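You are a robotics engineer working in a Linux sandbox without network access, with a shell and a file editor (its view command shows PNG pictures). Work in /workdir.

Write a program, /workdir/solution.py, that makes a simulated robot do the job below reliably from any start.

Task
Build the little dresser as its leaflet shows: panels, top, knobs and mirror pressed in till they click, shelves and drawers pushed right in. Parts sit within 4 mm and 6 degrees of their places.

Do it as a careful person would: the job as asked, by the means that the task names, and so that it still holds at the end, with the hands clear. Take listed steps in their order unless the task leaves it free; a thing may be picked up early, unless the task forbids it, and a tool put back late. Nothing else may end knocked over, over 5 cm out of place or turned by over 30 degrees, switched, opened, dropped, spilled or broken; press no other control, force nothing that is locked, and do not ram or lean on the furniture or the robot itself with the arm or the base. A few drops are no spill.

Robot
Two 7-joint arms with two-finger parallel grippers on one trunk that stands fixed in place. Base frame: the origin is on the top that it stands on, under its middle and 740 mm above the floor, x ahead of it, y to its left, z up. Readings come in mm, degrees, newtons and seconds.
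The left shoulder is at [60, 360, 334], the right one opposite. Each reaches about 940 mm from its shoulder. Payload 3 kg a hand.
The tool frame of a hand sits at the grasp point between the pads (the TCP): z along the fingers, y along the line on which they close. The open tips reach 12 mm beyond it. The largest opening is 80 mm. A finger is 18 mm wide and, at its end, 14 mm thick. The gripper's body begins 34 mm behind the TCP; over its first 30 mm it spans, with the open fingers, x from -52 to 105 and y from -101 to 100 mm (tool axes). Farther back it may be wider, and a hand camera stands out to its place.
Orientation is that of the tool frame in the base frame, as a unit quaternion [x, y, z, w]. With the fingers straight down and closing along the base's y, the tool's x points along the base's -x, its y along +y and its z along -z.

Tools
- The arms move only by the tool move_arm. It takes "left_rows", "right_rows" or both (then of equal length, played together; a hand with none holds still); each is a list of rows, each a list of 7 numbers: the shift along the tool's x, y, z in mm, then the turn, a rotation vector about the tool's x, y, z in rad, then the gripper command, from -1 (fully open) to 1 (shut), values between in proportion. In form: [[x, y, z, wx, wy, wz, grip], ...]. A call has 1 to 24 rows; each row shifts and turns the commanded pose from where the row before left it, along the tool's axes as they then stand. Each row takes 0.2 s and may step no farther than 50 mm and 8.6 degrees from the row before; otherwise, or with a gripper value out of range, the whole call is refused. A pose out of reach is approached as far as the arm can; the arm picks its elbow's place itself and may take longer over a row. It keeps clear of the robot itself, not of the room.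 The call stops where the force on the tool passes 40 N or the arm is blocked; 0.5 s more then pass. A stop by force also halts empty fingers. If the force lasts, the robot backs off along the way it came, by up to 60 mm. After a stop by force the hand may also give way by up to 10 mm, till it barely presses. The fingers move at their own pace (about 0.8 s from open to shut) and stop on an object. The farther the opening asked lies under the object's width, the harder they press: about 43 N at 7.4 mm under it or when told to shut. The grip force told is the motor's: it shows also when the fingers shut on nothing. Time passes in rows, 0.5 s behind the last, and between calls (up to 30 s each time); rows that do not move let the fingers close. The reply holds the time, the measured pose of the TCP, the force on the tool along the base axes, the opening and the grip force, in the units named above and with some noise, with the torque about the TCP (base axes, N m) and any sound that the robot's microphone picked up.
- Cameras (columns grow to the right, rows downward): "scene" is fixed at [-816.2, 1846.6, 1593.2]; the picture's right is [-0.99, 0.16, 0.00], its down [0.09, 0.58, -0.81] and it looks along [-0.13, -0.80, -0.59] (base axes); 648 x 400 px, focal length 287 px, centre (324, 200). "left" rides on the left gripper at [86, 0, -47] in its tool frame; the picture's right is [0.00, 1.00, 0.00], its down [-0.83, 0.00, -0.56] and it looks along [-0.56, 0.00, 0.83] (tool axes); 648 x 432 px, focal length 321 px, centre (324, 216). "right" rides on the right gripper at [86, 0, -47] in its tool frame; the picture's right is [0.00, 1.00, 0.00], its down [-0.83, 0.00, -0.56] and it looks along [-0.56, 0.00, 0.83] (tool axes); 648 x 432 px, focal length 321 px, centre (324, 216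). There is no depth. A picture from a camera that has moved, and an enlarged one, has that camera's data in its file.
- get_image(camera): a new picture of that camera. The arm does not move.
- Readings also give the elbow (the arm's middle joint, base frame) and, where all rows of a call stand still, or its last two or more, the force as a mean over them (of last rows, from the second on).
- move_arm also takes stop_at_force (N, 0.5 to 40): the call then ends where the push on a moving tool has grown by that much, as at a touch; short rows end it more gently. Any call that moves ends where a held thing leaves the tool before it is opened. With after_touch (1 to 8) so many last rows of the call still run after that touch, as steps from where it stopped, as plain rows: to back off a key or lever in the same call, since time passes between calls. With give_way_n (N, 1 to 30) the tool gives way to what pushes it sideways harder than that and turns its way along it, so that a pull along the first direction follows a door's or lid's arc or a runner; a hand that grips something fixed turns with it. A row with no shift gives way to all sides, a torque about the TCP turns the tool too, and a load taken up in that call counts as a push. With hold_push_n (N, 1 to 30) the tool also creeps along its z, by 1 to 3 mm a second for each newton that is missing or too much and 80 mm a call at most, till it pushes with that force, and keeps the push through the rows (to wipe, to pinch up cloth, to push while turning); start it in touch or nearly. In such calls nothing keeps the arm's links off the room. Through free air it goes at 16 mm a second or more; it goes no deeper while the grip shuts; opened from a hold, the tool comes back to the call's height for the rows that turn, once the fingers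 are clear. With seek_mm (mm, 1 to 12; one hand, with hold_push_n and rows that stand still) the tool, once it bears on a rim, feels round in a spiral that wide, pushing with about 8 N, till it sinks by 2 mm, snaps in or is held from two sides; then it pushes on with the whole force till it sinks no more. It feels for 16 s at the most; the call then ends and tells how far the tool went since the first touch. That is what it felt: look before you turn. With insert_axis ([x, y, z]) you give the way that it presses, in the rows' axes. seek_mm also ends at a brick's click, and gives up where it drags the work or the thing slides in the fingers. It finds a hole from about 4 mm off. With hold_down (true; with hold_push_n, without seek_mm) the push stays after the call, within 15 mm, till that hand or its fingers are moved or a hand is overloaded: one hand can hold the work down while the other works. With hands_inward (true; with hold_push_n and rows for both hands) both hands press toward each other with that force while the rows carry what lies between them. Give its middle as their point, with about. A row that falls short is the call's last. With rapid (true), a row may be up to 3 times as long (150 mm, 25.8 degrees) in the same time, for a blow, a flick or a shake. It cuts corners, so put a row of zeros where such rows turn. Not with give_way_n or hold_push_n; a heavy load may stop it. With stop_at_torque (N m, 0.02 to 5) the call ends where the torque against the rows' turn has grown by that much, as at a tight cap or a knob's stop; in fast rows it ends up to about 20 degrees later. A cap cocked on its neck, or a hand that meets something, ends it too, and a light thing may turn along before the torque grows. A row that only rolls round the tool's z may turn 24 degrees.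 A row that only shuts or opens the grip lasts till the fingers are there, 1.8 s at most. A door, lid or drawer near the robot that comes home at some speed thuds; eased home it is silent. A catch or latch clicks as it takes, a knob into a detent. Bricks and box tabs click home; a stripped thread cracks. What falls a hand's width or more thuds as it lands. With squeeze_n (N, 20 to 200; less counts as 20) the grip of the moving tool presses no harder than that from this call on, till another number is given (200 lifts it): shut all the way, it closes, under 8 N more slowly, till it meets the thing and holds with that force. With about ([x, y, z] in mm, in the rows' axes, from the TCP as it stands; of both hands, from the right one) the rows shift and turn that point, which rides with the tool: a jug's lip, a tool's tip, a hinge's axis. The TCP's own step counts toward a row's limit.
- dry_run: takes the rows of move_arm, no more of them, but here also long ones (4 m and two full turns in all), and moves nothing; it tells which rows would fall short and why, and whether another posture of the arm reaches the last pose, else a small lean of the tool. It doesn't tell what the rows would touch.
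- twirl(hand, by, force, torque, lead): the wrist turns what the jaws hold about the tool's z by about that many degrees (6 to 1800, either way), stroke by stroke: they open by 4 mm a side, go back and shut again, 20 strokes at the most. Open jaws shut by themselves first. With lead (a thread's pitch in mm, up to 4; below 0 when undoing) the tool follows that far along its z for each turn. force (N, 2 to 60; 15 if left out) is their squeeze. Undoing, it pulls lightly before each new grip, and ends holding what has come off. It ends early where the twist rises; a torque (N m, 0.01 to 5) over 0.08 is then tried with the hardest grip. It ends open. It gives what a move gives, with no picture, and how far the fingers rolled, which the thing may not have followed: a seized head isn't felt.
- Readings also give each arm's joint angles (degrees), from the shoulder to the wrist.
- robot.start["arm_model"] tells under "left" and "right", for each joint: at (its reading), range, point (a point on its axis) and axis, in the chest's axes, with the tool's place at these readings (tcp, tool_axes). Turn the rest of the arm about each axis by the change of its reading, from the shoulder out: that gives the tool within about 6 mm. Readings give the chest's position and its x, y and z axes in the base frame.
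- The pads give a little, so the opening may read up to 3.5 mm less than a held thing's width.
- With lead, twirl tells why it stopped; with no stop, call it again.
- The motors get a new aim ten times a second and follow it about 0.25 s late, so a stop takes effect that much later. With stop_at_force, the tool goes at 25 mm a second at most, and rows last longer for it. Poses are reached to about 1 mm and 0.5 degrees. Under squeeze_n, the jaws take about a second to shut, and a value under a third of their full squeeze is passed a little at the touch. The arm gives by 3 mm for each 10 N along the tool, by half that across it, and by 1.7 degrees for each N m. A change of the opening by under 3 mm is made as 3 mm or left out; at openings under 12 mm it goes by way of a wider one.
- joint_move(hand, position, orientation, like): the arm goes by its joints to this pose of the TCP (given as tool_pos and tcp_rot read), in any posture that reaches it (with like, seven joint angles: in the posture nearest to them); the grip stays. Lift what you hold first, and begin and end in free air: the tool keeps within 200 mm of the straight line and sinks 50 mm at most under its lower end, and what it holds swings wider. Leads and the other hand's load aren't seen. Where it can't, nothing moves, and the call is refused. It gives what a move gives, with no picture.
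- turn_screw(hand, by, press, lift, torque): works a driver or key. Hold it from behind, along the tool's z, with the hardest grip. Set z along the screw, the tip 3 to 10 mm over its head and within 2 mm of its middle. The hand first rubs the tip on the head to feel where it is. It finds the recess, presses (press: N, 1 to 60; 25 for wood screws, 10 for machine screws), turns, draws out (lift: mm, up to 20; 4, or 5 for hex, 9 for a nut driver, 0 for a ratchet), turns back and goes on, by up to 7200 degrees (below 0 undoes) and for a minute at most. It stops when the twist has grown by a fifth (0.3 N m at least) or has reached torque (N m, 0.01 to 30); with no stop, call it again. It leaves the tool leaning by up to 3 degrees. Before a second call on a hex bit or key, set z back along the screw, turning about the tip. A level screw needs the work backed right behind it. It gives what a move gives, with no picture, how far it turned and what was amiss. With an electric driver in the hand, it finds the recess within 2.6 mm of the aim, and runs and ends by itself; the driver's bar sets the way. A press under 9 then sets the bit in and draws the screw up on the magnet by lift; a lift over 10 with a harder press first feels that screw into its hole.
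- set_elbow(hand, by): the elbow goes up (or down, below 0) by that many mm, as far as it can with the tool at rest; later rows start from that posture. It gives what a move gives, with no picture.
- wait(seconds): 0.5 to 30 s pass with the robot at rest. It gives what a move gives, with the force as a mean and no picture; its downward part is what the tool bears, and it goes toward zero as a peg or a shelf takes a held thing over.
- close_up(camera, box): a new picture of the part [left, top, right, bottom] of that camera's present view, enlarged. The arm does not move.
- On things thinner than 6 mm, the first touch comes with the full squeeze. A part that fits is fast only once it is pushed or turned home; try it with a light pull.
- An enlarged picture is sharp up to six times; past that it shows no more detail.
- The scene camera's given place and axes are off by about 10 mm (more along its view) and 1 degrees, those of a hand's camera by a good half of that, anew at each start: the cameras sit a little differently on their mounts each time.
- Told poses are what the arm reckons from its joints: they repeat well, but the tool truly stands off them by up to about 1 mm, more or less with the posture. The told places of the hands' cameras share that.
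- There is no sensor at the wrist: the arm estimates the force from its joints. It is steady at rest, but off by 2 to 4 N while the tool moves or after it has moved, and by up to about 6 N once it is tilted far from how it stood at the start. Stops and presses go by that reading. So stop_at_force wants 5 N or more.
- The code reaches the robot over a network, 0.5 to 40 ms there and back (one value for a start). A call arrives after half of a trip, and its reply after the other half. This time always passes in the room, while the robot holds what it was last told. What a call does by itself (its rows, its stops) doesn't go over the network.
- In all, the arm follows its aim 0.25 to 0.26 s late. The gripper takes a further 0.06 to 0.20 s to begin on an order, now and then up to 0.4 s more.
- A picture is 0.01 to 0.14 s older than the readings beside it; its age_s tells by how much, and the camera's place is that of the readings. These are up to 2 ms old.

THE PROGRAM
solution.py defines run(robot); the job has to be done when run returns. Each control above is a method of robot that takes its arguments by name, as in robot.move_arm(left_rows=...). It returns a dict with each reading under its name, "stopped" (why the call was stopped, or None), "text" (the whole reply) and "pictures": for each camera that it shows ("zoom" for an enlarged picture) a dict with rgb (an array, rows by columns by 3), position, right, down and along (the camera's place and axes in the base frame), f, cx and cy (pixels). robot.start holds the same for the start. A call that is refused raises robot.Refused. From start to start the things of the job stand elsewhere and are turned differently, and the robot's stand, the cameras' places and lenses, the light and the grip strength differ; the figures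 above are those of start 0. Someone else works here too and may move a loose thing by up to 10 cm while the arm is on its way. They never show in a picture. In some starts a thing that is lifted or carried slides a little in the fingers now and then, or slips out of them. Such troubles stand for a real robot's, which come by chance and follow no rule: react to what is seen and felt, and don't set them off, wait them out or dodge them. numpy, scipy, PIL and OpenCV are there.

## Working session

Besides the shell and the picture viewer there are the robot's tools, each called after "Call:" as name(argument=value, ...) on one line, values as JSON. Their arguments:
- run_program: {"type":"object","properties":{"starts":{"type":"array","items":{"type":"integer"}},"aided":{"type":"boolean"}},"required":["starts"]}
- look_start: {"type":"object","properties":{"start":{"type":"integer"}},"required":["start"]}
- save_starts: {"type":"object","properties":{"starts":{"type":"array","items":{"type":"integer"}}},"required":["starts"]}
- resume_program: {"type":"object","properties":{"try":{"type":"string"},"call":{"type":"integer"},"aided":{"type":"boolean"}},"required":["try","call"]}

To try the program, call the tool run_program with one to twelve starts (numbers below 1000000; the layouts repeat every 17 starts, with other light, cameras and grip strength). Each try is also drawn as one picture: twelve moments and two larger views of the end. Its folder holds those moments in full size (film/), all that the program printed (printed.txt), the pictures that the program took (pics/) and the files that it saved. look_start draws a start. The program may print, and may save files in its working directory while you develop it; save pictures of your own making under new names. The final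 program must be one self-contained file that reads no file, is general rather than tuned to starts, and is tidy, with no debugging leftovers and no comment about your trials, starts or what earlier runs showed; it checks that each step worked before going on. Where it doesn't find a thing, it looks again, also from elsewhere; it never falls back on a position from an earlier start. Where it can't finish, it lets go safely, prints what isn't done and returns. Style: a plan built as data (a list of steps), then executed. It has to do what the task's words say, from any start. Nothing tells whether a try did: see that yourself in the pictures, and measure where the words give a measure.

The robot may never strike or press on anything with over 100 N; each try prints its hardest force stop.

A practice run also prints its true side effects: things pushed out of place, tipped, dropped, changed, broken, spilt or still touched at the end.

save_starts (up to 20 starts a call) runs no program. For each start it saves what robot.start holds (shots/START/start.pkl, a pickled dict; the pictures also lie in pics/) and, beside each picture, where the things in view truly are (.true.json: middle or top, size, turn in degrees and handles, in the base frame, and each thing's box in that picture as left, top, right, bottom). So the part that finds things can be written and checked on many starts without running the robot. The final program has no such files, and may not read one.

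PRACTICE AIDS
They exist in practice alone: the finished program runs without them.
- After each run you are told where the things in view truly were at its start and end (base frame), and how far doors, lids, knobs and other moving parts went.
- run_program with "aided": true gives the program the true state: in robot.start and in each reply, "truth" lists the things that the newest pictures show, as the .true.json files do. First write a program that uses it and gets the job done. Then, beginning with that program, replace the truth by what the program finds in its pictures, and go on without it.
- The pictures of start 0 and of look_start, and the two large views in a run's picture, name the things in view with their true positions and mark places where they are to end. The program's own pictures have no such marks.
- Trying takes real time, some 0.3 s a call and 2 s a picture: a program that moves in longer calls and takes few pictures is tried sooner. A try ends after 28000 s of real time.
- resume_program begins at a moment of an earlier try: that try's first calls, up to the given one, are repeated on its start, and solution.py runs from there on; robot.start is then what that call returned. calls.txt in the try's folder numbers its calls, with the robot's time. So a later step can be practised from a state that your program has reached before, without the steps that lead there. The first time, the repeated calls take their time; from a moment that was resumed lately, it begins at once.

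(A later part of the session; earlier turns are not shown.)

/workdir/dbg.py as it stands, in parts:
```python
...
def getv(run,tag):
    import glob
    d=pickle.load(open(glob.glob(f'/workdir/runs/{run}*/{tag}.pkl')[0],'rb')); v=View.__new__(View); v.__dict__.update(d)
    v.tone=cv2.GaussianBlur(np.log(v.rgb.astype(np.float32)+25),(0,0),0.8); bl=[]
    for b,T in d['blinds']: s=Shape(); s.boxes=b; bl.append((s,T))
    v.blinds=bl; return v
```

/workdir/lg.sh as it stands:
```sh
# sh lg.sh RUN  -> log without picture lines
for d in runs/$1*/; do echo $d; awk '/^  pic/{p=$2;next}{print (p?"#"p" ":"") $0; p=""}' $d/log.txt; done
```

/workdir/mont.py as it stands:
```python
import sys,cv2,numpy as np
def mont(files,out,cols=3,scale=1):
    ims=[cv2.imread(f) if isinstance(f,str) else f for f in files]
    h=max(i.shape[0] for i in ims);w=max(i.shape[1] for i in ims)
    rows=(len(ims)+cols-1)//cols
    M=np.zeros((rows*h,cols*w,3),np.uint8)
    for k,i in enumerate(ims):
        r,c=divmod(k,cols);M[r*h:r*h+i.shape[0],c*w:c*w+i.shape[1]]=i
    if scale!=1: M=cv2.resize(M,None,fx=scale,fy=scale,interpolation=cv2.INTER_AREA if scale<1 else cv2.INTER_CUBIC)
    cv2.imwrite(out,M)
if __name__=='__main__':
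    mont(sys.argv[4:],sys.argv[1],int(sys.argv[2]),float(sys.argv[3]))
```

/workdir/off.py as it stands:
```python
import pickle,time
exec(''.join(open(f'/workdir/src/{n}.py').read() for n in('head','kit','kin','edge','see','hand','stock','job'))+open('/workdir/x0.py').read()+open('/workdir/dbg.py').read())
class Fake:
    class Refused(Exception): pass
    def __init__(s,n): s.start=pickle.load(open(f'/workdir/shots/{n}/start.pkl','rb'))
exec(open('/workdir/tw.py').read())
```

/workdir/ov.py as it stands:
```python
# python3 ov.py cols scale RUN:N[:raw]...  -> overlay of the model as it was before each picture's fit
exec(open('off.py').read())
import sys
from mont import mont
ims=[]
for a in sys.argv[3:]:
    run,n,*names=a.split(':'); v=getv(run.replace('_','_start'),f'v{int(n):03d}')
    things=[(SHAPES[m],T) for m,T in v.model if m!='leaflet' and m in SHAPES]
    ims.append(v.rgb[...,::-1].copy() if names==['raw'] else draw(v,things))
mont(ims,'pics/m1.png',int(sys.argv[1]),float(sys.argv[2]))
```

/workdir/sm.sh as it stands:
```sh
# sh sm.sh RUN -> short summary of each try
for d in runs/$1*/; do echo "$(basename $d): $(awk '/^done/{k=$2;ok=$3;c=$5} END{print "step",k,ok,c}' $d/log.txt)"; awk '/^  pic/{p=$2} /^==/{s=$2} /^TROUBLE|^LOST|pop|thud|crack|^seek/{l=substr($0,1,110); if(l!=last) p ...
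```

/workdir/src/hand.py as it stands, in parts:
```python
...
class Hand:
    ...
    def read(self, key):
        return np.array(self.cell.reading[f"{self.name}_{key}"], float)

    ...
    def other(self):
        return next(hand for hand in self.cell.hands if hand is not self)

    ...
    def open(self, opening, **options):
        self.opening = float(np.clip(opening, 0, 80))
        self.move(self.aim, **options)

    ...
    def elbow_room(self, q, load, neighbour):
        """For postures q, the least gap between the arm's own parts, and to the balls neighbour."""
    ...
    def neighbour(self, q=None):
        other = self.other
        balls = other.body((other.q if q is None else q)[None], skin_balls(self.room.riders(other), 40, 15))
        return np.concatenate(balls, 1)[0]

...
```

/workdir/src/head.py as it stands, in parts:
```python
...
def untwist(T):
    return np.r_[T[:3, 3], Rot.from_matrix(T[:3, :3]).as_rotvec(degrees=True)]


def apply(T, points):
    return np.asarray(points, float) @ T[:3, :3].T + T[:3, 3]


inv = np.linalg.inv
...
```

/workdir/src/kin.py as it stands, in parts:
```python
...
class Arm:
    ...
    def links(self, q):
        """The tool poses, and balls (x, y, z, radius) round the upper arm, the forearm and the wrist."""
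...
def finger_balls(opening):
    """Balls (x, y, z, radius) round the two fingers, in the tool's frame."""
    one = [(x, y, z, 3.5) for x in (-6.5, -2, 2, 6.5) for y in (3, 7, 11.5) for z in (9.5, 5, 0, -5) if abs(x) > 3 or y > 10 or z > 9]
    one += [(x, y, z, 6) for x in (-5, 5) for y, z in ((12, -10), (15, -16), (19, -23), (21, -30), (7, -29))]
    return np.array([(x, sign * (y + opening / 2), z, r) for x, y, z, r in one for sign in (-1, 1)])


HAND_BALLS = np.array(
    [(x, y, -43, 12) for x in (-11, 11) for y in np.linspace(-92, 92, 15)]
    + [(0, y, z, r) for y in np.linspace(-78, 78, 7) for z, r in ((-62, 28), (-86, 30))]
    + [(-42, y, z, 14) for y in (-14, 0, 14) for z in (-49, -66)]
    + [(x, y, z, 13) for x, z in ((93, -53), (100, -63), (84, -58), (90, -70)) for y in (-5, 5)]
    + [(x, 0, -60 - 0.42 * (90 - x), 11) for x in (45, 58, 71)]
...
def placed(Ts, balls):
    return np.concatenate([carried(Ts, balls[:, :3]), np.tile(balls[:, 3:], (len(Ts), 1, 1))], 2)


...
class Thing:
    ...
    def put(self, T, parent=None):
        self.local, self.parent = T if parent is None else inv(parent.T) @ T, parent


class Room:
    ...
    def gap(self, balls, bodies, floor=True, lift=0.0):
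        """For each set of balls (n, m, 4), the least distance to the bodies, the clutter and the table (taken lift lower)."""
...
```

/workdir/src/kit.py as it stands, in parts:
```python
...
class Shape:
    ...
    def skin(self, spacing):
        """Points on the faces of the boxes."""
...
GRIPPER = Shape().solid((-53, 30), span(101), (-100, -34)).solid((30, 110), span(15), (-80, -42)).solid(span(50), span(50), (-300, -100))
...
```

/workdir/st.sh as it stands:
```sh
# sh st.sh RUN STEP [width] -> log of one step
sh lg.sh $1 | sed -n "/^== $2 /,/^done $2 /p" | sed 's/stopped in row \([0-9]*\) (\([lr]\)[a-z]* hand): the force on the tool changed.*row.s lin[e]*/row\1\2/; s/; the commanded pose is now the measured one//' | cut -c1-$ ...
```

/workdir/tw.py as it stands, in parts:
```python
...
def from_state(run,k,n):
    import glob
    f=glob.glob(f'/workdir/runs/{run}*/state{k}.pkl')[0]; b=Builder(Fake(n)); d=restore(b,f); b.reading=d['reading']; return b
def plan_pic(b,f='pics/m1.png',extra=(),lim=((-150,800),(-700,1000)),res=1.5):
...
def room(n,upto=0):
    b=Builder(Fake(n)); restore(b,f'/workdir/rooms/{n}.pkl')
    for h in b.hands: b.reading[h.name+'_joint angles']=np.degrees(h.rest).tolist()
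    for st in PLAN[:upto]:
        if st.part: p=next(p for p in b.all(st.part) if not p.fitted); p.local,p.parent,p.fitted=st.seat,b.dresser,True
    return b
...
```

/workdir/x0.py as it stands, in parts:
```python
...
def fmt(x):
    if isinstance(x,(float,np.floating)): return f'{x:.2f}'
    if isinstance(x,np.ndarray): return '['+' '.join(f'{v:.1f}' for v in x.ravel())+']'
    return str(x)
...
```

```bash
cd /workdir && cp -r src src_041 && sh sm.sh 041 16
```

```text
041_start31: step 18 True 1227.10
    17 #112 TROUBLE no grip gets the mirror to its place
041_start32: step 18 True 1288.60
    10 #69 TROUBLE the left hand did not get where it should
    10 #69 LOST drawer 12.60 ['heard: snap', 'heard: snap']
    10 #69 TROUBLE the drawer is not where it was
    11 #83 TROUBLE the right hand did not get where it should
    11 #83 LOST drawer 0.00 ['heard: snap', 'heard: snap']
    11 #83 TROUBLE the drawer is not where it was
    12 #96 TROUBLE the knob has slid in the fingers
041_start33: step 18 True 1553.80
    1 #30 seek 0.45 None
    2 #35 seek 3.30 None
    6 #50 TROUBLE the left hand did not get where it should
    6 #50 LOST plinth 4.90 ['heard: snap', 'heard: snap']
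    6 #50 TROUBLE the plinth is not where it was
    10 #80 TROUBLE the left arm was stopped on its way
    10 #80 LOST drawer 0.00 ['heard: snap', 'heard: thud']
    10 #80 TROUBLE the drawer is not where it was
    10 #85 TROUBLE the left hand did not get where it should
    11 #113 TROUBLE the plinth is not where it was
    12 #123 seek 0.14 stopped in row 2 (left hand): it sank and bears again, or is held from two sides; the commanded pose
041_start34: step 11 False 1011.90
    10 #64 TROUBLE the right hand did not get where it should
    10 #68 TROUBLE the right arm was stopped on its way
    10 #68 LOST drawer 0.00 ['heard: snap', 'heard: thud']
    10 #68 TROUBLE the drawer is not where it was
    10 #79 TROUBLE the plinth is not where it was
    11 #86 TROUBLE the drawer is not between the fingers
    11 #87 TROUBLE the drawer is not where it was
    11 #95 TROUBLE the drawer is not home
041_start35: step 18 True 987.10
041_start36: step 18 True 1202.90
    9 #55 TROUBLE the left arm does not get there
    14 #97 TROUBLE no grip gets the knob to its place
041_start37: step 18 True 1239.40
    11 #79 TROUBLE the drawer is not where it was
    14 #109 TROUBLE the knob is not where it was
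041_start38: step 18 True 1062.30
    4 #42 seek 1.75 stopped in row 2 (left hand): it sank and bears again, or is held from two sides; the commanded pose
```

```bash
cd /workdir && sh st.sh 041_start34 10 200 | head -90; sh st.sh 041_start34 11 200 | head -70
```

```text
== 10 push drawer 2 in
carry drawer right 5.88 [50.0 28.0 -34.0 100.8 100.8 -41.8] [301.5 -60.0 88.9 -0.0 -0.0 -90.0]
#64 measure drawer 0.82 [-0.5 -0.6 -0.1 -0.0 -0.0 0.0]
  STOP 531.20 stopped in row 2 (right hand): the force on the tool passed its limit at 40 N (); the commande None [67.1 23.7 3.2 135.4 -16.4 65.5 -6.0] [210.8 -53.2 53.5 100.1 -101.4 42.0] [-1.2 -2.1 
TROUBLE the right hand did not get where it should
carry drawer right 5.84 [50.0 28.0 -44.0 100.8 100.8 -41.8] [301.5 -60.0 88.9 -0.0 -0.0 -90.0]
#65 measure drawer 0.80 [-0.0 0.2 -0.1 0.0 -0.0 -0.0]
grip drawer right 2.60 [0.2 -0.1 0.2 -0.0 -0.5 0.1]
#66 in hand drawer 0.93 [-0.1 0.3 -0.0 -0.0 0.0 0.1]
set down [-0.6 0.3 0.3 -0.0 0.0 -0.1]
#67 measure drawer 0.74 [0.4 -0.0 0.5 0.0 -0.0 0.1]
carry drawer right 6.05 [0.0 18.5 5.0 0.0 180.0 0.0] False
#68 measure drawer 0.85 [-0.1 -0.1 0.1 -0.0 0.0 -0.1]
grip drawer right 36.60 [0.7 -0.2 0.7 0.3 -0.1 0.3]
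  STOP 588.80 stopped (right hand): the held thing left the tool None
TROUBLE the right arm was stopped on its way
LOST drawer 0.00 ['heard: snap', 'heard: thud']
TROUBLE the drawer is not where it was
#72 again drawer [340.4 59.5 0.0] 4 0.52 6.49 [395.4 126.6 53.9 -88.7 110.2 -14.8]
#75 again drawer [519.6 4.3 0.0] 4 0.73 121.30 [535.9 46.0 70.5 -81.5 -29.8 -50.7]
carry drawer left 10.67 [67.5 7.0 -2.5 41.8 -100.8 -100.8] False
#76 measure drawer 0.69 [2.1 4.9 -0.0 0.0 0.0 0.0]
grip drawer left 4.10 [-0.5 0.4 -0.2 -0.3 0.1 -0.3]
#77 in hand drawer 0.72 [0.3 -0.1 0.3 0.5 0.1 -0.4]
#78 measure plinth 0.73 [-0.8 -0.6 0.1 0.0 -0.1 -0.0]
aside 0.79 [-1.0 -2.3 0.0 0.1 -0.3 0.4]
entered 78.32 [2.2 2.0 -0.7]
in 30.02 []
#79 measure plinth 0.47 [0.1 0.5 -0.3 0.0 -0.0 -0.3]
measure plinth 0.47 [0.1 0.5 -0.3 0.0 -0.0 -0.3]
TROUBLE the plinth is not where it was
#83 again plinth [327.0 116.6 0.0] 4 0.66 405.36 [413.6 119.7 53.8 -69.1 -69.4 69.4]
#84 measure plinth 0.50 [0.1 0.1 -0.3 -0.0 -0.0 -0.1]
adjust drawer 0.86 [-0.9 1.7 0.4 -0.1 -0.5 -1.2]
  press 5.27 3.80
  press 5.17 6.20
  press 5.17 8.30
pushed 0.27 []
#85 adjust drawer 0.81 [0.8 -0.6 0.0 -0.0 0.0 -0.2]
done 10 True clock 786.80 cpu 65.28
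== 11 push drawer 3 in
carry drawer left 6.91 [-50.0 28.0 -34.0 100.8 100.8 -41.8] [241.5 -120.0 88.9 -0.0 -0.0 -90.0]
#86 measure drawer 0.90 [0.4 -0.4 0.1 -0.0 0.0 0.1]
grip drawer left 0.00 [0.8 0.3 0.2 0.2 0.1 -0.5]
TROUBLE the drawer is not between the fingers
carry drawer left 6.00 [-50.0 28.0 -44.0 100.8 100.8 -41.8] [241.5 -120.0 88.9 -0.0 -0.0 -90.0]
#87 measure drawer 0.05 [-0.7 -0.7 0.0 -0.0 -0.0 -0.6]
measure drawer 0.21 [-2.5 10.7 0.0 0.0 0.0 9.3]
TROUBLE the drawer is not where it was
#91 again drawer [268.6 -179.3 0.0] 4 0.83 308.09 [237.5 -149.3 -0.3 40.8 -102.3 -101.9]
carry drawer left 10.88 [-67.5 18.5 -2.5 84.9 35.2 35.2] False
#92 measure drawer 0.80 [0.1 0.1 0.1 -0.0 0.0 -0.0]
grip drawer left 4.10 [-0.2 0.6 -0.0 -0.0 -0.0 -0.2]
#93 in hand drawer 0.85 [-0.1 -0.1 0.1 0.1 -0.0 -0.0]
#94 measure plinth 0.70 [-0.6 0.3 -0.1 0.0 0.0 0.0]
aside 0.79 [1.0 -0.1 -0.1 0.2 0.2 0.1]
entered 78.18 [-0.3 0.0 -1.1]
in 30.28 []
#95 measure plinth 0.60 [0.1 -0.4 0.3 -0.0 0.0 -0.1]
adjust drawer 0.85 [2.4 2.3 -3.3 0.0 -0.2 0.2]
  STOP 928.80 stopped in row 10 (right hand): the force on the tool changed by as much as was asked; the commanded pose now lies on the row's li 8 [41.1 18.4 22.6 130.6 -12.6 32.9 73.3] [289.5 121.8 1
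  STOP 930.10 row3r 12 [41.1 18.4 22.7 130.5 -12.7 33.0 72.9] [289.6 122.0 124.9 0.7 -179.9 -0.2] [-0.3 1.7 2.9]
pushed 6.90 []
TROUBLE the drawer is not home
#96 measure plinth 0.82 [-0.2 0.1 -0.1 -0.0 0.0 0.1]
adjust drawer 0.86 [-0.1 0.1 -0.2 0.2 -0.1 -0.0]
  STOP 937.80 stopped in row 10 (right hand): the force on the tool changed by as much as was asked; the commanded pose now lies on the row's li 8 [44.7 17.9 19.1 130.7 -9.6 32.8 71.0] [289.0 121.7 12
  STOP 939.10 row3r 12 [45.0 17.9 18.9 130.8 -10.4 32.6 71.2] [289.0 122.0 124.7 0.9 -179.9 -0.2] [-0.9 -1.1 1.4]
pushed 6.76 []
TROUBLE the drawer is not home
#97 measure plinth 0.82 [0.4 -0.3 0.1 0.0 0.0 0.0]
adjust drawer 0.87 [-0.1 0.0 -0.0 0.2 -0.1 0.0]
  STOP 946.60 stopped in row 10 (right hand): the force on the tool changed by as much as was asked; the commanded pose now lies on the row's li 8 [47.0 17.7 16.8 130.8 -8.4 32.5 70.1] [289.8 121.4 12
  STOP 947.90 row3r 12 [46.9 17.7 16.9 130.7 -8.4 32.6 69.6] [289.8 121.5 124.8 0.9 -179.5 -0.5] [-0.2 -1.3 5.0]
pushed 6.74 []
TROUBLE the drawer is not home
#98 measure plinth 0.82 [-0.1 0.0 -0.0 0.0 -0.0 0.0]
adjust drawer 0.88 [-0.3 0.2 0.0 0.1 -0.1 -0.1]
  STOP 955.50 stopped in row 10 (right hand): the force on the tool changed by as much as was asked; the commanded pose now lies on the row's li 8 [46.5 17.7 17.3 130.9 -8.8 32.5 70.2] [289.2 121.4 12
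  STOP 956.80 row3r 12 [46.5 17.7 17.3 130.8 -8.8 32.5 70.1] [289.3 121.3 124.8 0.7 -179.5 -0.4] [-0.9 1.4 1.9]
pushed 6.77 []
TROUBLE the drawer is not home
#99 measure plinth 0.81 [-0.0 0.2 0.1 -0.0 0.0 -0.0]
adjust drawer 0.88 [-0.4 -0.0 -0.0 0.0 -0.0 0.0]
  STOP 964.60 stopped in row 10 (right hand): the force on the tool changed by as much as was asked; the commanded pose now lies on the row's li 8 [50.1 17.3 13.9 131.0 -6.5 32.3 68.7] [289.3 121.2 12
  STOP 965.90 row3r 12 [50.0 17.3 13.9 131.0 -6.5 32.3 68.7] [289.4 121.2 124.7 0.4 -179.5 -0.7] [0.0 -0.1 3.2]
pushed 6.55 []
TROUBLE the drawer is not home
#100 measure plinth 0.81 [0.1 0.1 -0.0 0.0 0.0 -0.0]
adjust drawer 0.87 [-0.4 -0.0 -0.0 0.0 -0.0 0.0]
  STOP 973.50 stopped in row 10 (right hand): the force on the tool changed by as much as was asked; the commanded pose now lies on the row's li 8 [52.6 17.1 11.4 131.1 -5.1 32.1 67.5] [289.7 120.6 12
  STOP 974.80 row3r 12 [52.6 17.1 11.4 131.1 -5.1 32.1 67.6] [289.6 120.7 124.8 0.4 -179.5 -0.7] [-2.1 1.1 2.8]
pushed 6.68 []
TROUBLE the drawer is not home
#101 measure plinth 0.84 [-0.1 -0.1 0.1 0.0 0.0 0.0]
adjust drawer 0.88 [-0.1 -0.0 0.0 0.0 -0.0 0.0]
  STOP 982.40 stopped in row 10 (right hand): the force on the tool changed by as much as was asked; the commanded pose now lies on the row's li 8 [55.8 16.9 8.4 131.1 -3.4 32.1 66.5] [289.3 120.9 124
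  STOP 983.70 row3r 12 [55.4 17.0 8.7 131.1 -2.9 32.1 65.9] [289.5 120.9 124.9 0.4 -179.2 -0.7] [0.3 0.3 3.2]
pushed 6.68 []
TROUBLE the drawer is not home
#102 measure plinth 0.81 [0.1 -0.0 -0.1 0.0 -0.0 -0.0]
adjust drawer 0.87 [-0.3 -0.0 -0.0 0.0 -0.0 -0.0]
  STOP 991.40 stopped in row 10 (right hand): the force on the tool changed by as much as was asked; the commanded pose now lies on the row's li 8 [58.5 16.8 5.6 131.1 -1.2 32.1 64.6] [290.0 120.1 124
  STOP 992.80 row3r 12 [58.4 16.8 5.7 131.1 -1.2 32.0 64.7] [290.0 120.3 124.6 0.4 -179.2 -0.7] [0.4 0.5 3.2]
pushed 6.43 []
TROUBLE the drawer is not home
#103 measure plinth 0.81 [0.0 0.1 0.0 0.0 0.0 -0.1]
adjust drawer 0.86 [-0.3 -0.2 -0.1 0.1 0.0 0.0]
  STOP 1000.30 stopped in row 10 (right hand): the force on the tool changed by as much as was asked; the commanded pose now lies on the row's li 8 [57.6 16.9 6.5 131.1 -1.7 32.0 65.0] [289.7 120.4 12
  STOP 1001.80 row3r 12 [57.5 16.8 6.6 131.2 -1.7 32.0 65.0] [289.8 120.1 124.7 0.4 -179.2 -0.7] [1.4 -1.5 3.8]
```

```bash
cd /workdir && grep -n "STOP 531" runs/041_start34/log.txt | cut -c1-400; grep -n -B3 -A3 " 531.2" runs/041_start34/calls.txt | cut -c1-260; python3 ov.py 2 1 041_34:64 041_34:65; sh st.sh 041_start33 10 260 | head -60
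```

```text
220:  STOP 531.20 stopped in row 2 (right hand): the force on the tool passed its limit at 40 N (); the commande None [67.1 23.7 3.2 135.4 -16.4 65.5 -6.0] [210.8 -53.2 53.5 100.1 -101.4 42.0] [-1.2 -2.1 4.7]
478-478 529.0 s dry_run
479-479 530.0 s move_arm
480-480 530.0 s close_up
481:481 531.2 s move_arm
482-482 534.6 s move_arm
483-483 538.6 s joint_move
484-484 539.6 s joint_move
== 10 push drawer 2 in
carry drawer right 8.86 [0.0 28.0 -87.2 -0.0 127.3 -127.3] [262.9 131.5 0.0 61.5 80.2 80.2]
#74 measure drawer 0.85 [1.3 -0.4 0.1 0.0 0.0 -0.1]
grip drawer right 2.80 [0.0 -0.0 -0.3 -0.1 -0.0 0.1]
#75 in hand drawer 0.79 [-0.5 0.6 0.2 0.0 -0.2 0.1]
set down [0.8 0.1 -0.4 -0.2 0.1 0.2]
#76 measure drawer 0.77 [0.1 -0.6 -0.1 -0.0 -0.0 0.2]
carry drawer right 8.81 [50.0 28.0 -44.0 100.8 100.8 -41.8] [249.2 116.0 88.9 0.0 0.0 150.0]
#77 measure drawer 0.79 [0.3 0.9 0.2 -0.1 0.1 0.1]
grip drawer right 2.40 [-0.3 0.2 0.1 0.1 -0.1 -0.0]
#78 in hand drawer 0.79 [-0.7 0.6 -0.4 -0.0 0.0 0.1]
set down [-0.1 -0.2 0.6 -0.3 -0.0 -0.1]
#79 measure drawer 0.73 [0.4 0.3 0.3 -0.0 -0.0 -0.0]
carry drawer left 14.04 [-25.0 18.5 5.0 180.0 0.0 0.0] False
#80 measure drawer 0.81 [1.1 0.2 0.1 -0.0 -0.0 0.3]
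grip drawer left 36.40 [0.7 0.3 -0.0 -0.2 0.2 -0.1]
  STOP 837.70 stopped (left hand): the held thing left the tool None
TROUBLE the left arm was stopped on its way
LOST drawer 0.00 ['heard: snap', 'heard: thud']
TROUBLE the drawer is not where it was
#84 again drawer [431.9 467.3 0.0] 4 0.60 125.83 [425.7 506.0 12.7 -21.4 121.9 128.2]
carry drawer left 12.36 [50.0 28.0 -44.0 100.8 100.8 -41.8] [346.9 593.1 88.9 -0.0 -0.0 -135.0]
#85 measure drawer 0.76 [0.5 -1.7 -0.1 -0.0 0.0 0.0]
  STOP 882.60 stopped in row 2 (left hand): the force on the tool passed its limit at 40 N (); the commanded None [41.3 51.9 -75.2 151.2 86.8 94.3 -9.7] [365.9 488.0 68.0 110.0 -103.2 54.5] [0.3 -2.4 3.2]
TROUBLE the left hand did not get where it should
carry drawer left 10.90 [50.0 28.0 -44.0 100.8 100.8 -41.8] [346.9 593.1 88.9 -0.0 -0.0 -135.0]
#86 measure drawer 0.76 [0.1 -0.0 -0.2 -0.1 0.0 -0.0]
  STOP 893.60 stopped in row 2 (left hand): the force on the tool passed its limit at 40 N (); the commanded None [40.9 48.5 -73.6 151.3 85.9 89.9 -8.8] [367.5 484.5 64.2 110.3 -103.5 53.2] [-2.2 -3.6 3.0]
TROUBLE the left hand did not get where it should
carry drawer left 10.93 [50.0 28.0 -44.0 100.8 100.8 -41.8] [346.9 593.1 88.9 -0.0 -0.0 -135.0]
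#87 measure drawer 0.72 [0.1 0.2 -0.1 -0.0 0.0 -0.0]
  STOP 904.70 stopped in row 2 (left hand): the force on the tool passed its limit at 40 N (); the commanded None [38.5 44.4 -72.8 151.2 83.4 87.1 -9.1] [366.8 487.9 68.1 110.0 -103.3 54.4] [-0.3 -0.9 1.9]
TROUBLE the left hand did not get where it should
carry drawer left 10.95 [50.0 28.0 -44.0 100.8 100.8 -41.8] [346.9 593.1 88.9 -0.0 -0.0 -135.0]
#88 measure drawer 0.75 [-0.0 0.1 0.2 -0.0 0.0 -0.1]
  STOP 915.60 stopped in row 2 (left hand): the force on the tool passed its limit at 40 N (); the commanded None [37.1 41.5 -71.8 151.2 81.9 84.5 -8.8] [366.5 488.8 68.7 109.8 -103.3 54.4] [-2.6 -1.7 2.7]
TROUBLE the left hand did not get where it should
carry drawer left 10.97 [50.0 28.0 -44.0 100.8 100.8 -41.8] [346.9 593.1 88.9 -0.0 -0.0 -135.0]
#89 measure drawer 0.78 [-0.2 -0.2 -0.1 -0.1 0.0 -0.0]
  STOP 926.80 stopped in row 2 (left hand): the force on the tool passed its limit at 40 N (); the commanded None [35.7 39.3 -70.6 151.1 80.5 82.6 -8.2] [366.2 488.5 68.7 109.8 -102.8 54.3] [-0.1 -2.6 4.6]
TROUBLE the left hand did not get where it should
carry drawer left 11.04 [50.0 28.0 -44.0 100.8 100.8 -41.8] [346.9 593.1 88.9 -0.0 -0.0 -135.0]
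#90 measure drawer 0.80 [0.1 -0.1 0.2 -0.0 -0.0 -0.0]
  STOP 937.90 stopped in row 2 (left hand): the force on the tool passed its limit at 40 N (); the commanded None [34.6 37.2 -69.6 151.1 79.4 80.4 -7.8] [366.4 489.4 68.7 109.8 -103.0 53.9] [2.3 -1.6 4.8]
TROUBLE the left hand did not get where it should
carry drawer left 11.02 [50.0 28.0 -44.0 100.8 100.8 -41.8] [346.9 593.1 88.9 -0.0 -0.0 -135.0]
#91 measure drawer 0.80 [-0.1 0.0 -0.1 -0.1 -0.0 -0.0]
  STOP 949.00 stopped in row 2 (left hand): the force on the tool passed its limit at 40 N (); the commanded None [33.2 35.5 -68.6 151.0 78.2 79.2 -7.4] [365.9 489.3 69.3 109.6 -102.6 54.2] [-1.5 -1.4 2.3]
TROUBLE the left hand did not get where it should
carry drawer left 11.12 [50.0 28.0 -44.0 100.8 100.8 -41.8] [346.9 593.1 88.9 -0.0 -0.0 -135.0]
#92 measure drawer 0.77 [0.3 -0.1 0.1 -0.1 -0.0 -0.0]
  STOP 960.50 stopped in row 2 (left hand): the force on the tool passed its limit at 40 N (); the commanded None [32.3 33.8 -67.8 151.4 78.0 77.4 -7.5] [366.3 490.0 69.3 110.1 -102.8 54.6] [0.2 -0.7 1.7]
TROUBLE the left hand did not get where it should
carry drawer left 11.10 [50.0 28.0 -44.0 100.8 100.8 -41.8] [346.9 593.1 88.9 -0.0 -0.0 -135.0]
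#93 measure drawer 0.77 [-0.2 0.2 -0.1 -0.0 -0.0 -0.0]
  STOP 971.80 stopped in row 2 (left hand): the force on the tool passed its limit at 40 N (); the commanded None [31.8 33.1 -67.3 151.3 77.4 76.6 -7.1] [366.2 489.9 69.1 110.0 -102.9 54.1] [-0.6 -1.8 1.9]
TROUBLE the left hand did not get where it should
carry drawer left 11.25 [50.0 28.0 -32.0 96.2 96.2 -46.9] [346.9 593.1 88.9 -0.0 -0.0 -135.0]
#94 measure drawer 0.79 [0.0 0.2 0.0 -0.0 -0.0 0.0]
grip drawer left 2.40 [-0.3 0.0 -0.7 -0.1 0.0 0.0]
```

View /workdir/pics/m1.png

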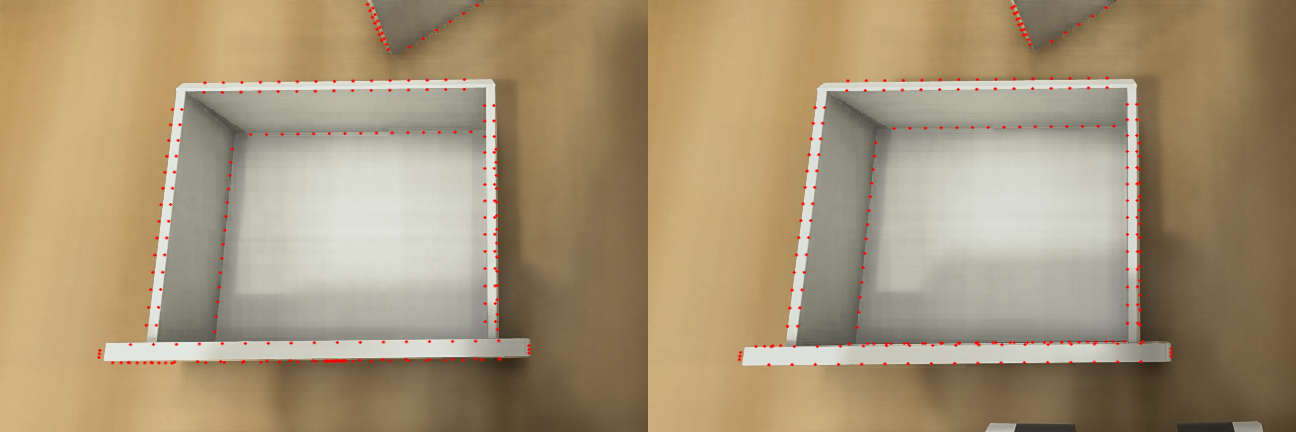

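```bash
cd /workdir && cat tw.py | head -60; cat dbg.py | head -60
```

```text
# room from truth (development only)
def truth_world(c,truth):
    W={}; cnt={}
    def add(n,s,T,par=None):
        W[n]=Thing(n,s,T,W.get(par)); c.room.things.append(W[n])
    g=lambda s:[t for t in truth if t['name']==s]
    P=lambda t,a=0:shift(*t['centre'][:2])@turn('z',t['yaw']+a)
    add('plinth',PLINTH,P(g('dresser plinth')[0])); add('top',TOP,P(g('dresser top')[0]))
    b=g('back panel')[0]; add('block',PANEL_BLOCK,P(b)@shift(y=-102.5))
    add('back',BACK,shift(0,102.5,19),'block'); add('side0',SIDE,shift(0,61.5,19),'block'); add('side1',SIDE,shift(0,20.5,19),'block')
    add('mirror',MIRROR,shift(0,-102.5,19),'block'); add('shelf0',SHELF,shift(0,-20.5,5),'block'); add('shelf1',SHELF,shift(0,-61.5,5),'block')
    for k,t in enumerate(g('little drawer')): add(f'drawer{k}',DRAWER,P(t)@turn('x',90)@shift(z=44.35))
    add('kb',KNOB_BLOCK,P(g('knob block')[0]))
    for k,t in enumerate(g('drawer knob')): add(f'knob{k}',KNOB,P(t)@(shift(z=17) if t['tilt']<30 else shift(z=8)@turn('x',90)@shift(z=-3.6)))
    for k,t in enumerate(truth):
        if 'leaflet' in t['name']: add(f'leaflet{k}',LEAFLET,P(t))
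        elif any(s in t['name'] for s in('tray','divider','cup','ball','column')):
            sz=t['size']
            if 'tray' in t['name']: add(f'c{k}',Shape().solid(span(85),span(60),(0,30)),P(t))
            else: add(f'c{k}',Shape().solid(span(sz[0]/2),span(sz[1]/2),(0,t['foot_top_z'][1])),P(t))
    return W
class FakeD:
    class Refused(Exception): pass
    def __init__(s,n):
        from vd import data
        s.d=data(n); s.start=s.d['start']
def dview(d,tag,mount=np.eye(4),tint=None):
    p=d['pics'][tag]; l=p['last']; h=p['hand']; T=pose(l[h+'_tool_pos'],Rot.from_quat(l[h+'_tcp_rot']).as_matrix())
    told=told_pose(p); cam=inv(pose(d['start'][h+'_tool_pos'],Rot.from_quat(d['start'][h+'_tcp_rot']).as_matrix()))@told_pose(d['start']['pictures'][h]); told[:3,3]=T[:3,3]-told[:3,:3]@inv(cam)[:3,3]
    v=View(p,told,mount,[(FINGER,T@turn('z',a)@shift(y=l[h+'_grip_width']/2)) for a in(0,180)],tint); v.tool=T; v.width=l[h+'_grip_width']; return v
def survey_views(d,M={'l':np.eye(4),'r':np.eye(4)}):
    out=[]
    for s,tags in(('l',('lS0','lS1','lS2')),('r',('rS0','rS1'))):
        vs=[dview(d,t,M[s]) for t in tags if t in d['pics']]; t=table_tint(vs)
        for v in vs: v.tint=t
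        out+=vs
    return out
def from_state(run,k,n):
    import glob
    f=glob.glob(f'/workdir/runs/{run}*/state{k}.pkl')[0]; b=Builder(Fake(n)); d=restore(b,f); b.reading=d['reading']; return b
def plan_pic(b,f='pics/m1.png',extra=(),lim=((-150,800),(-700,1000)),res=1.5):
    W,H=int((lim[1][1]-lim[1][0])/res),int((lim[0][1]-lim[0][0])/res); im=np.full((H,W,3),235,np.uint8)
    px=lambda p:np.c_[(lim[1][1]-p[:,1])/res,(lim[0][1]-p[:,0])/res].astype(np.int32)
    for z,col in((2,(190,190,190)),(9,(150,150,150))):
        for i,j in np.argwhere(b.room.clutter[:,:,z]<=0): cv2.circle(im,tuple(map(int,px(np.array([[Room.CORNER[0]+5*i,Room.CORNER[1]+5*j]]))[0])),2,col,-1)
    for s,T,col in [(t.shape,t.T,(0,0,200) if t.root is b.dresser else (120,60,0)) for t in b.room.things]+[(s,T,(0,160,0)) for s,T in extra]:
        for box in s.boxes: cv2.polylines(im,[cv2.convexHull(px(apply(T,list(itertools.product(*box.T)))))],True,col,1)
    for h in b.hands:
        for r in (100,400,650): cv2.circle(im,tuple(map(int,px(h.arm.points[:1])[0])),int(r/res),(0,200,200),1)
    if f: cv2.imwrite(f,im)
    return im
def room(n,upto=0):
    b=Builder(Fake(n)); restore(b,f'/workdir/rooms/{n}.pkl')
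    for h in b.hands: b.reading[h.name+'_joint angles']=np.degrees(h.rest).tolist()
    for st in PLAN[:upto]:
        if st.part: p=next(p for p in b.all(st.part) if not p.fitted); p.local,p.parent,p.fitted=st.seat,b.dresser,True
    return b
def vroom(n):
    b=Builder(Fake(n)); restore(b,f'/workdir/rooms/v{n}.pkl')
    for h in b.hands: b.reading[h.name+'_joint angles']=np.degrees(h.rest).tolist()
def draw(view,things,scale=1):
    im=cv2.resize(view.rgb[...,::-1].copy(),None,fx=scale,fy=scale,interpolation=cv2.INTER_CUBIC)
    for k,(shape,T) in enumerate(things):
        seen,px,n,J=outline(shape,T,view,[t for j,t in enumerate(things) if j!=k])
        for p in (px+0.5)*scale-0.5: cv2.circle(im,(int(round(p[0]*16)),int(round(p[1]*16))),14,(0,0,255),-1,cv2.LINE_AA,4)
    return im
def ortho(view,T,xr,yr,res=0.2):
    X,Y=np.meshgrid(np.arange(xr[0],xr[1],res),np.arange(yr[1],yr[0],-res))
    px=view.project(apply(T,np.stack([X,Y,0*X],-1))).astype(np.float32)
    return cv2.remap(view.rgb[...,::-1].copy(),px,None,cv2.INTER_CUBIC)
def scan(view,T,a,b,thr=0.3,wide=None):
    """edge positions along segment a->b (part frame), as coordinates"""
    a,b=np.array(a,float),np.array(b,float)
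    n=int(np.linalg.norm(b-a)/0.05); P=np.linspace(a,b,n)
    offs=[np.zeros(3)] if wide is None else [s*np.array(wide) for s in np.linspace(-1,1,15)]
    t=np.mean([cv2.remap(view.tone,view.project(apply(T,P+o))[None].astype(np.float32),None,cv2.INTER_CUBIC)[0] for o in offs],0)
    px=np.linalg.norm(np.diff(view.project(apply(T,P)),axis=0),axis=1).mean(); k=max(1,int(1/px))
    g=np.r_[np.zeros(k),np.linalg.norm(t[2*k:]-t[:-2*k],axis=1),np.zeros(k)]
    from scipy.signal import find_peaks
    pk=find_peaks(g,height=thr*0.1,prominence=thr*0.05)[0]; ax=np.abs(b-a).argmax()
    return [(round(float(P[i,ax]),2),round(float(g[i]),2)) for i in pk]
def tune(build,par,groups,spread=(1.5,1.5,1.5,.7,.7,.7),rounds=4,sig=2.0):
    """groups: list of (T, views, others). returns tuned parameters and poses"""
    names=list(par); x0=np.array([par[k] for k in names],float); x=x0.copy(); Ts=[g[0] for g in groups]
    for r in range(rounds):
        S=build(**dict(zip(names,x))); n=len(S.points)
        D=[]
        for i in range(len(x)):
            for e in (1e-3,-1e-3):
                P=build(**dict(zip(names,x+e*np.eye(len(x))[i]))).points
                if len(P)==n: D.append((P-S.points)/e); break
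        D=np.array(D); rows=[]
        for gi,(g,T) in enumerate(zip(groups,Ts)):
            for v in g[1]:
                seen,px,nr,J=outline(S,T,v,g[2]); s,at=v.edges(px,nr,7); w=(4,2.5,1.5,1,1,1)[r]
                m=s*np.exp(-.5*(at/w/1.5)**2); k=np.arange(len(seen)),m.argmax(1)
                Jp=np.array([((v.project(apply(T,S.points[seen]+0.01*d[seen]))-px)*nr).sum(1)*100 for d in D]).T
                Jg=np.zeros((len(seen),6*len(groups))); Jg[:,6*gi:6*gi+6]=J*np.array(spread)
                rows.append(np.c_[Jp*sig,Jg,at[k],m[k]])
        A=np.vstack(rows); J,gap,m=A[:,:-2],A[:,-2],A[:,-1]; st_=np.zeros(J.shape[1])
        for _ in range(5):
            ww=m/(1+((gap-J@st_)/w)**2); H=J.T@(J*ww[:,None])+np.eye(J.shape[1]); st_=np.linalg.solve(H,J.T@(ww*gap))
        x=x+sig*st_[:len(x)]; Ts=[T@twist(st_[len(x)+6*i:len(x)+6*i+6]*np.array(spread)) for i,T in enumerate(Ts)]
    sd=sig*np.sqrt(np.diag(inv(H)))[:len(x)]
    print(' '.join(f'{k}={a:.2f}±{b:.2f}' for k,a,b in zip(names,x,sd)),'score',round(m.mean(),2))
    return build(**dict(zip(names,x))),Ts
def why(h,poses,load=(),skip=()):
    arm,poses=h.arm,trace(poses,40,10)
    q,good=arm.solve(poses[-1],h.rng.uniform(arm.lo,arm.hi,(200,7)),40,0.3); q=q[good]
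    way=[q[np.unique(np.rint(q/0.2),axis=0,return_index=True)[1]]]; n=[len(way[0])]
    for goal in poses[-2::-1]:
        if len(way[0]):
            q,good=arm.solve(goal,way[0],6); good&=(np.abs(q-way[0]).max(1)<0.5)&(arm.slack(q)>4); last=way[0]; way=[s[good] for s in [q]+way]; n.append(int(good.sum()))
            if not good.any(): print('   died at',np.round(np.degrees(q[np.argmax(arm.slack(last))])))
    print(h.name,n)
    if len(way[0]):
        q,shape=np.concatenate(way),(len(way),-1); balls=np.concatenate(arm.links(q)[2:],1)
        print('   room',h.room.gap(balls,h.room.bodies([h,*skip])).reshape(shape).min(0)[:8],'own',h.elbow_room(q,skin_balls(load,40,10),h.neighbour(h.other.rest)).reshape(shape).min(0)[:8],'noload',h.elbow_room(q,np.empty((0,4)),h.neighbour(h.other.rest)).reshape(shape).min(0)[:8])
def getv(run,tag):
    import glob
```

```bash
cd /workdir && cat > t7.py <<'E'
# python3 t7.py RUN step layout pic hand "q..." -> what is near the arm at that posture
exec(open('off.py').read())
import sys
run,k,n,pic,hn=sys.argv[1],int(sys.argv[2]),int(sys.argv[3]),int(sys.argv[4]),sys.argv[5]; q=np.radians([float(x) for x in sys.argv[6].split()])[None]
b=from_state(run,k,n); v=getv(run,f'v{pic:03d}')
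for t,(m,T) in zip(b.room.things[2:],v.model): t.put(T)
h=b.hands[hn=='right']; T,up,lo,wr=h.arm.links(q); print(untwist(T[0]))
hb=placed(T,np.vstack([HAND_BALLS,finger_balls(18)]))
for name,balls in (('lower',lo),('wrist',wr),('hand',hb)):
    r=sorted((round(float(b.room.gap(balls,[(t.shape,t.T)],False)[0]),1),t.name) for t in b.room.things)[:3]
    g=[b.room.gap(balls[:,i:i+1],[(t.shape,t.T) for t in b.room.things],True)[0] for i in range(balls.shape[1])]; i=int(np.argmin(g))
    print(name,r,'floor/clutter',b.room.gap(balls,[]),i,fmt(apply(inv(T[0]),balls[0,i,:3])),balls[0,i,3])
print('own',h.elbow_room(q,np.empty((0,4)),h.neighbour(h.other.rest)))
plan_pic(b,extra=[(GRIPPER,T[0])],res=2)
E
python3 t7.py 041_start34 10 0 64 right "67.1 23.7 3.2 135.4 -16.4 65.5 -6.0"; cp pics/m1.png pics/a.png;  python3 t7.py 041_start33 10 16 85 left "41.3 51.9 -75.2 151.2 86.8 94.3 -9.7"; python3 -c "
import cv2,numpy as np
cv2.imwrite('pics/m1.png',np.vstack([cv2.imread('pics/a.png'),cv2.imread('pics/m1.png')]))"
```

```text
[ 210.51  -52.92   53.22  100.33 -101.2    42.05]
lower [(45.0, 'back'), (45.0, 'drawer'), (45.0, 'drawer')] floor/clutter [45.] 0 [477.2 20.5 -280.1] 66.0
wrist [(39.2, 'top'), (45.0, 'back'), (45.0, 'drawer')] floor/clutter [45.] 4 [0.0 -0.0 -190.0] 50.0
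hand [(4.9, 'drawer'), (6.6, 'top'), (16.6, 'side')] floor/clutter [38.31] 67 [-6.5 -12.0 9.5] 3.5
own [108.15]
[ 365.19  488.31   67.98  110.03 -103.06   54.6 ]
lower [(45.0, 'back'), (45.0, 'drawer'), (45.0, 'drawer')] floor/clutter [45.] 0 [473.2 -0.4 -118.9] 66.0
wrist [(45.0, 'back'), (45.0, 'drawer'), (45.0, 'drawer')] floor/clutter [45.] 0 [74.6 -85.8 -207.0] 54.0
hand [(5.9, 'top'), (15.2, 'drawer'), (19.5, 'side')] floor/clutter [45.] 41 [0.0 52.0 -86.0] 30.0
own [97.61]
```

View /workdir/pics/m1.png

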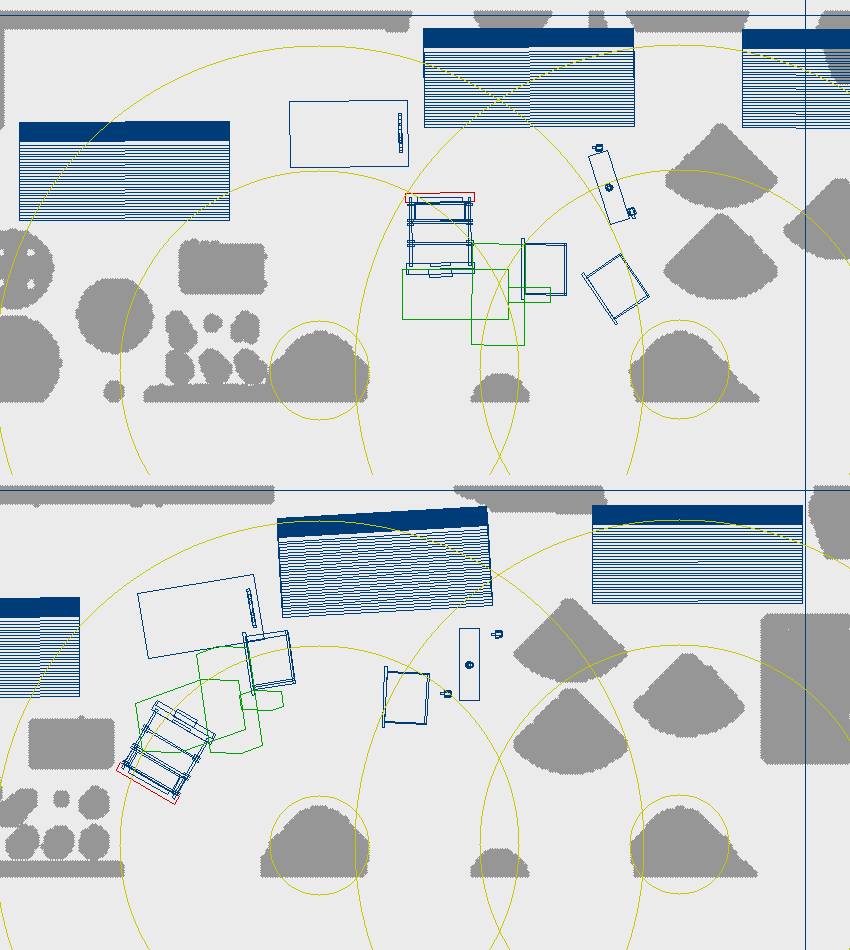

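```bash
cd /workdir && cat >> t7.py <<'E'
P=np.vstack([apply(t.T,t.shape.skin(3)) for t in b.room.things[2:] if t.root is b.dresser]); P=apply(inv(T[0]),P)
P=P[(np.abs(P[:,0])<70)&(np.abs(P[:,1])<110)&(P[:,2]>-220)]
for z in range(-200,-20,15):
    s=P[(P[:,2]>z)&(P[:,2]<=z+15)]
    if len(s): print(z,fmt(s[np.argmin(np.abs(s[:,0]))]),fmt(s[np.argmin(np.hypot(s[:,0],s[:,1]))]))
E
python3 t7.py 041_start34 10 0 64 right "67.1 23.7 3.2 135.4 -16.4 65.5 -6.0" | tail -n +6;  python3 t7.py 041_start33 10 16 85 left "41.3 51.9 -75.2 151.2 86.8 94.3 -9.7"| tail -n +6; ls runs/041_start33 runs/041_start33/film | grep -v "^v[0-9]\|^state" | tr '\n' ' '; python3 -c "
from PIL import Image
im=Image.open('start0/pics/000_scene.png'); print(im.size)"
```

```text
runs/041_start33: calls.txt film film.png log.txt pics printed.txt solution.py  runs/041_start33/film: 00_0s.png 01_50s.png 02_84s.png 03_143s.png 04_232s.png 05_335s.png 06_557s.png 07_727s.png 08_897s.png 09_1106s.png 10_1293s.png 11_1554s.png (648, 400)
```

```bash
cd /workdir && sed -i "s/if t.root is b.dresser\]); P=/if t.name in('top','side','back','plinth')]); P=/" t7.py; python3 t7.py 041_start34 10 0 64 right "67.1 23.7 3.2 135.4 -16.4 65.5 -6.0" | tail -n +6; echo;  python3 t7.py 041_start33 10 16 85 left "41.3 51.9 -75.2 151.2 86.8 94.3 -9.7"| tail -n +6; grep -A1 "STOP 8[89]" runs/041_start33/log.txt | head -1 | cut -c1-300
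```

```text
-155 [-61.7 -43.8 -140.0] [-61.7 -43.8 -140.0]
-140 [-47.1 -41.6 -125.3] [-47.1 -41.6 -125.3]
-125 [-34.6 -41.8 -112.8] [-34.6 -41.8 -112.8]
-110 [-38.8 -41.8 -108.6] [-38.8 -41.8 -108.6]
-95 [-53.7 -41.6 -93.7] [-53.7 -41.6 -93.7]
-80 [-68.5 -41.4 -78.9] [-68.5 -41.4 -78.9]

-140 [-56.6 106.0 -126.6] [-67.3 29.0 -125.7]
-125 [-37.4 78.0 -110.7] [-46.1 48.9 -111.1]
-110 [-30.7 63.4 -100.5] [-44.2 50.7 -109.8]
-95 [-36.8 65.2 -94.1] [-36.8 65.2 -94.1]
-80 [-50.9 69.2 -79.1] [-50.9 69.2 -79.1]
-65 [-65.1 73.3 -64.1] [-65.1 73.3 -64.1]
  STOP 882.60 stopped in row 2 (left hand): the force on the tool passed its limit at 40 N (); the commanded None [41.3 51.9 -75.2 151.2 86.8 94.3 -9.7] [365.9 488.0 68.0 110.0 -103.2 54.5] [0.3 -2.4 3.2]
```

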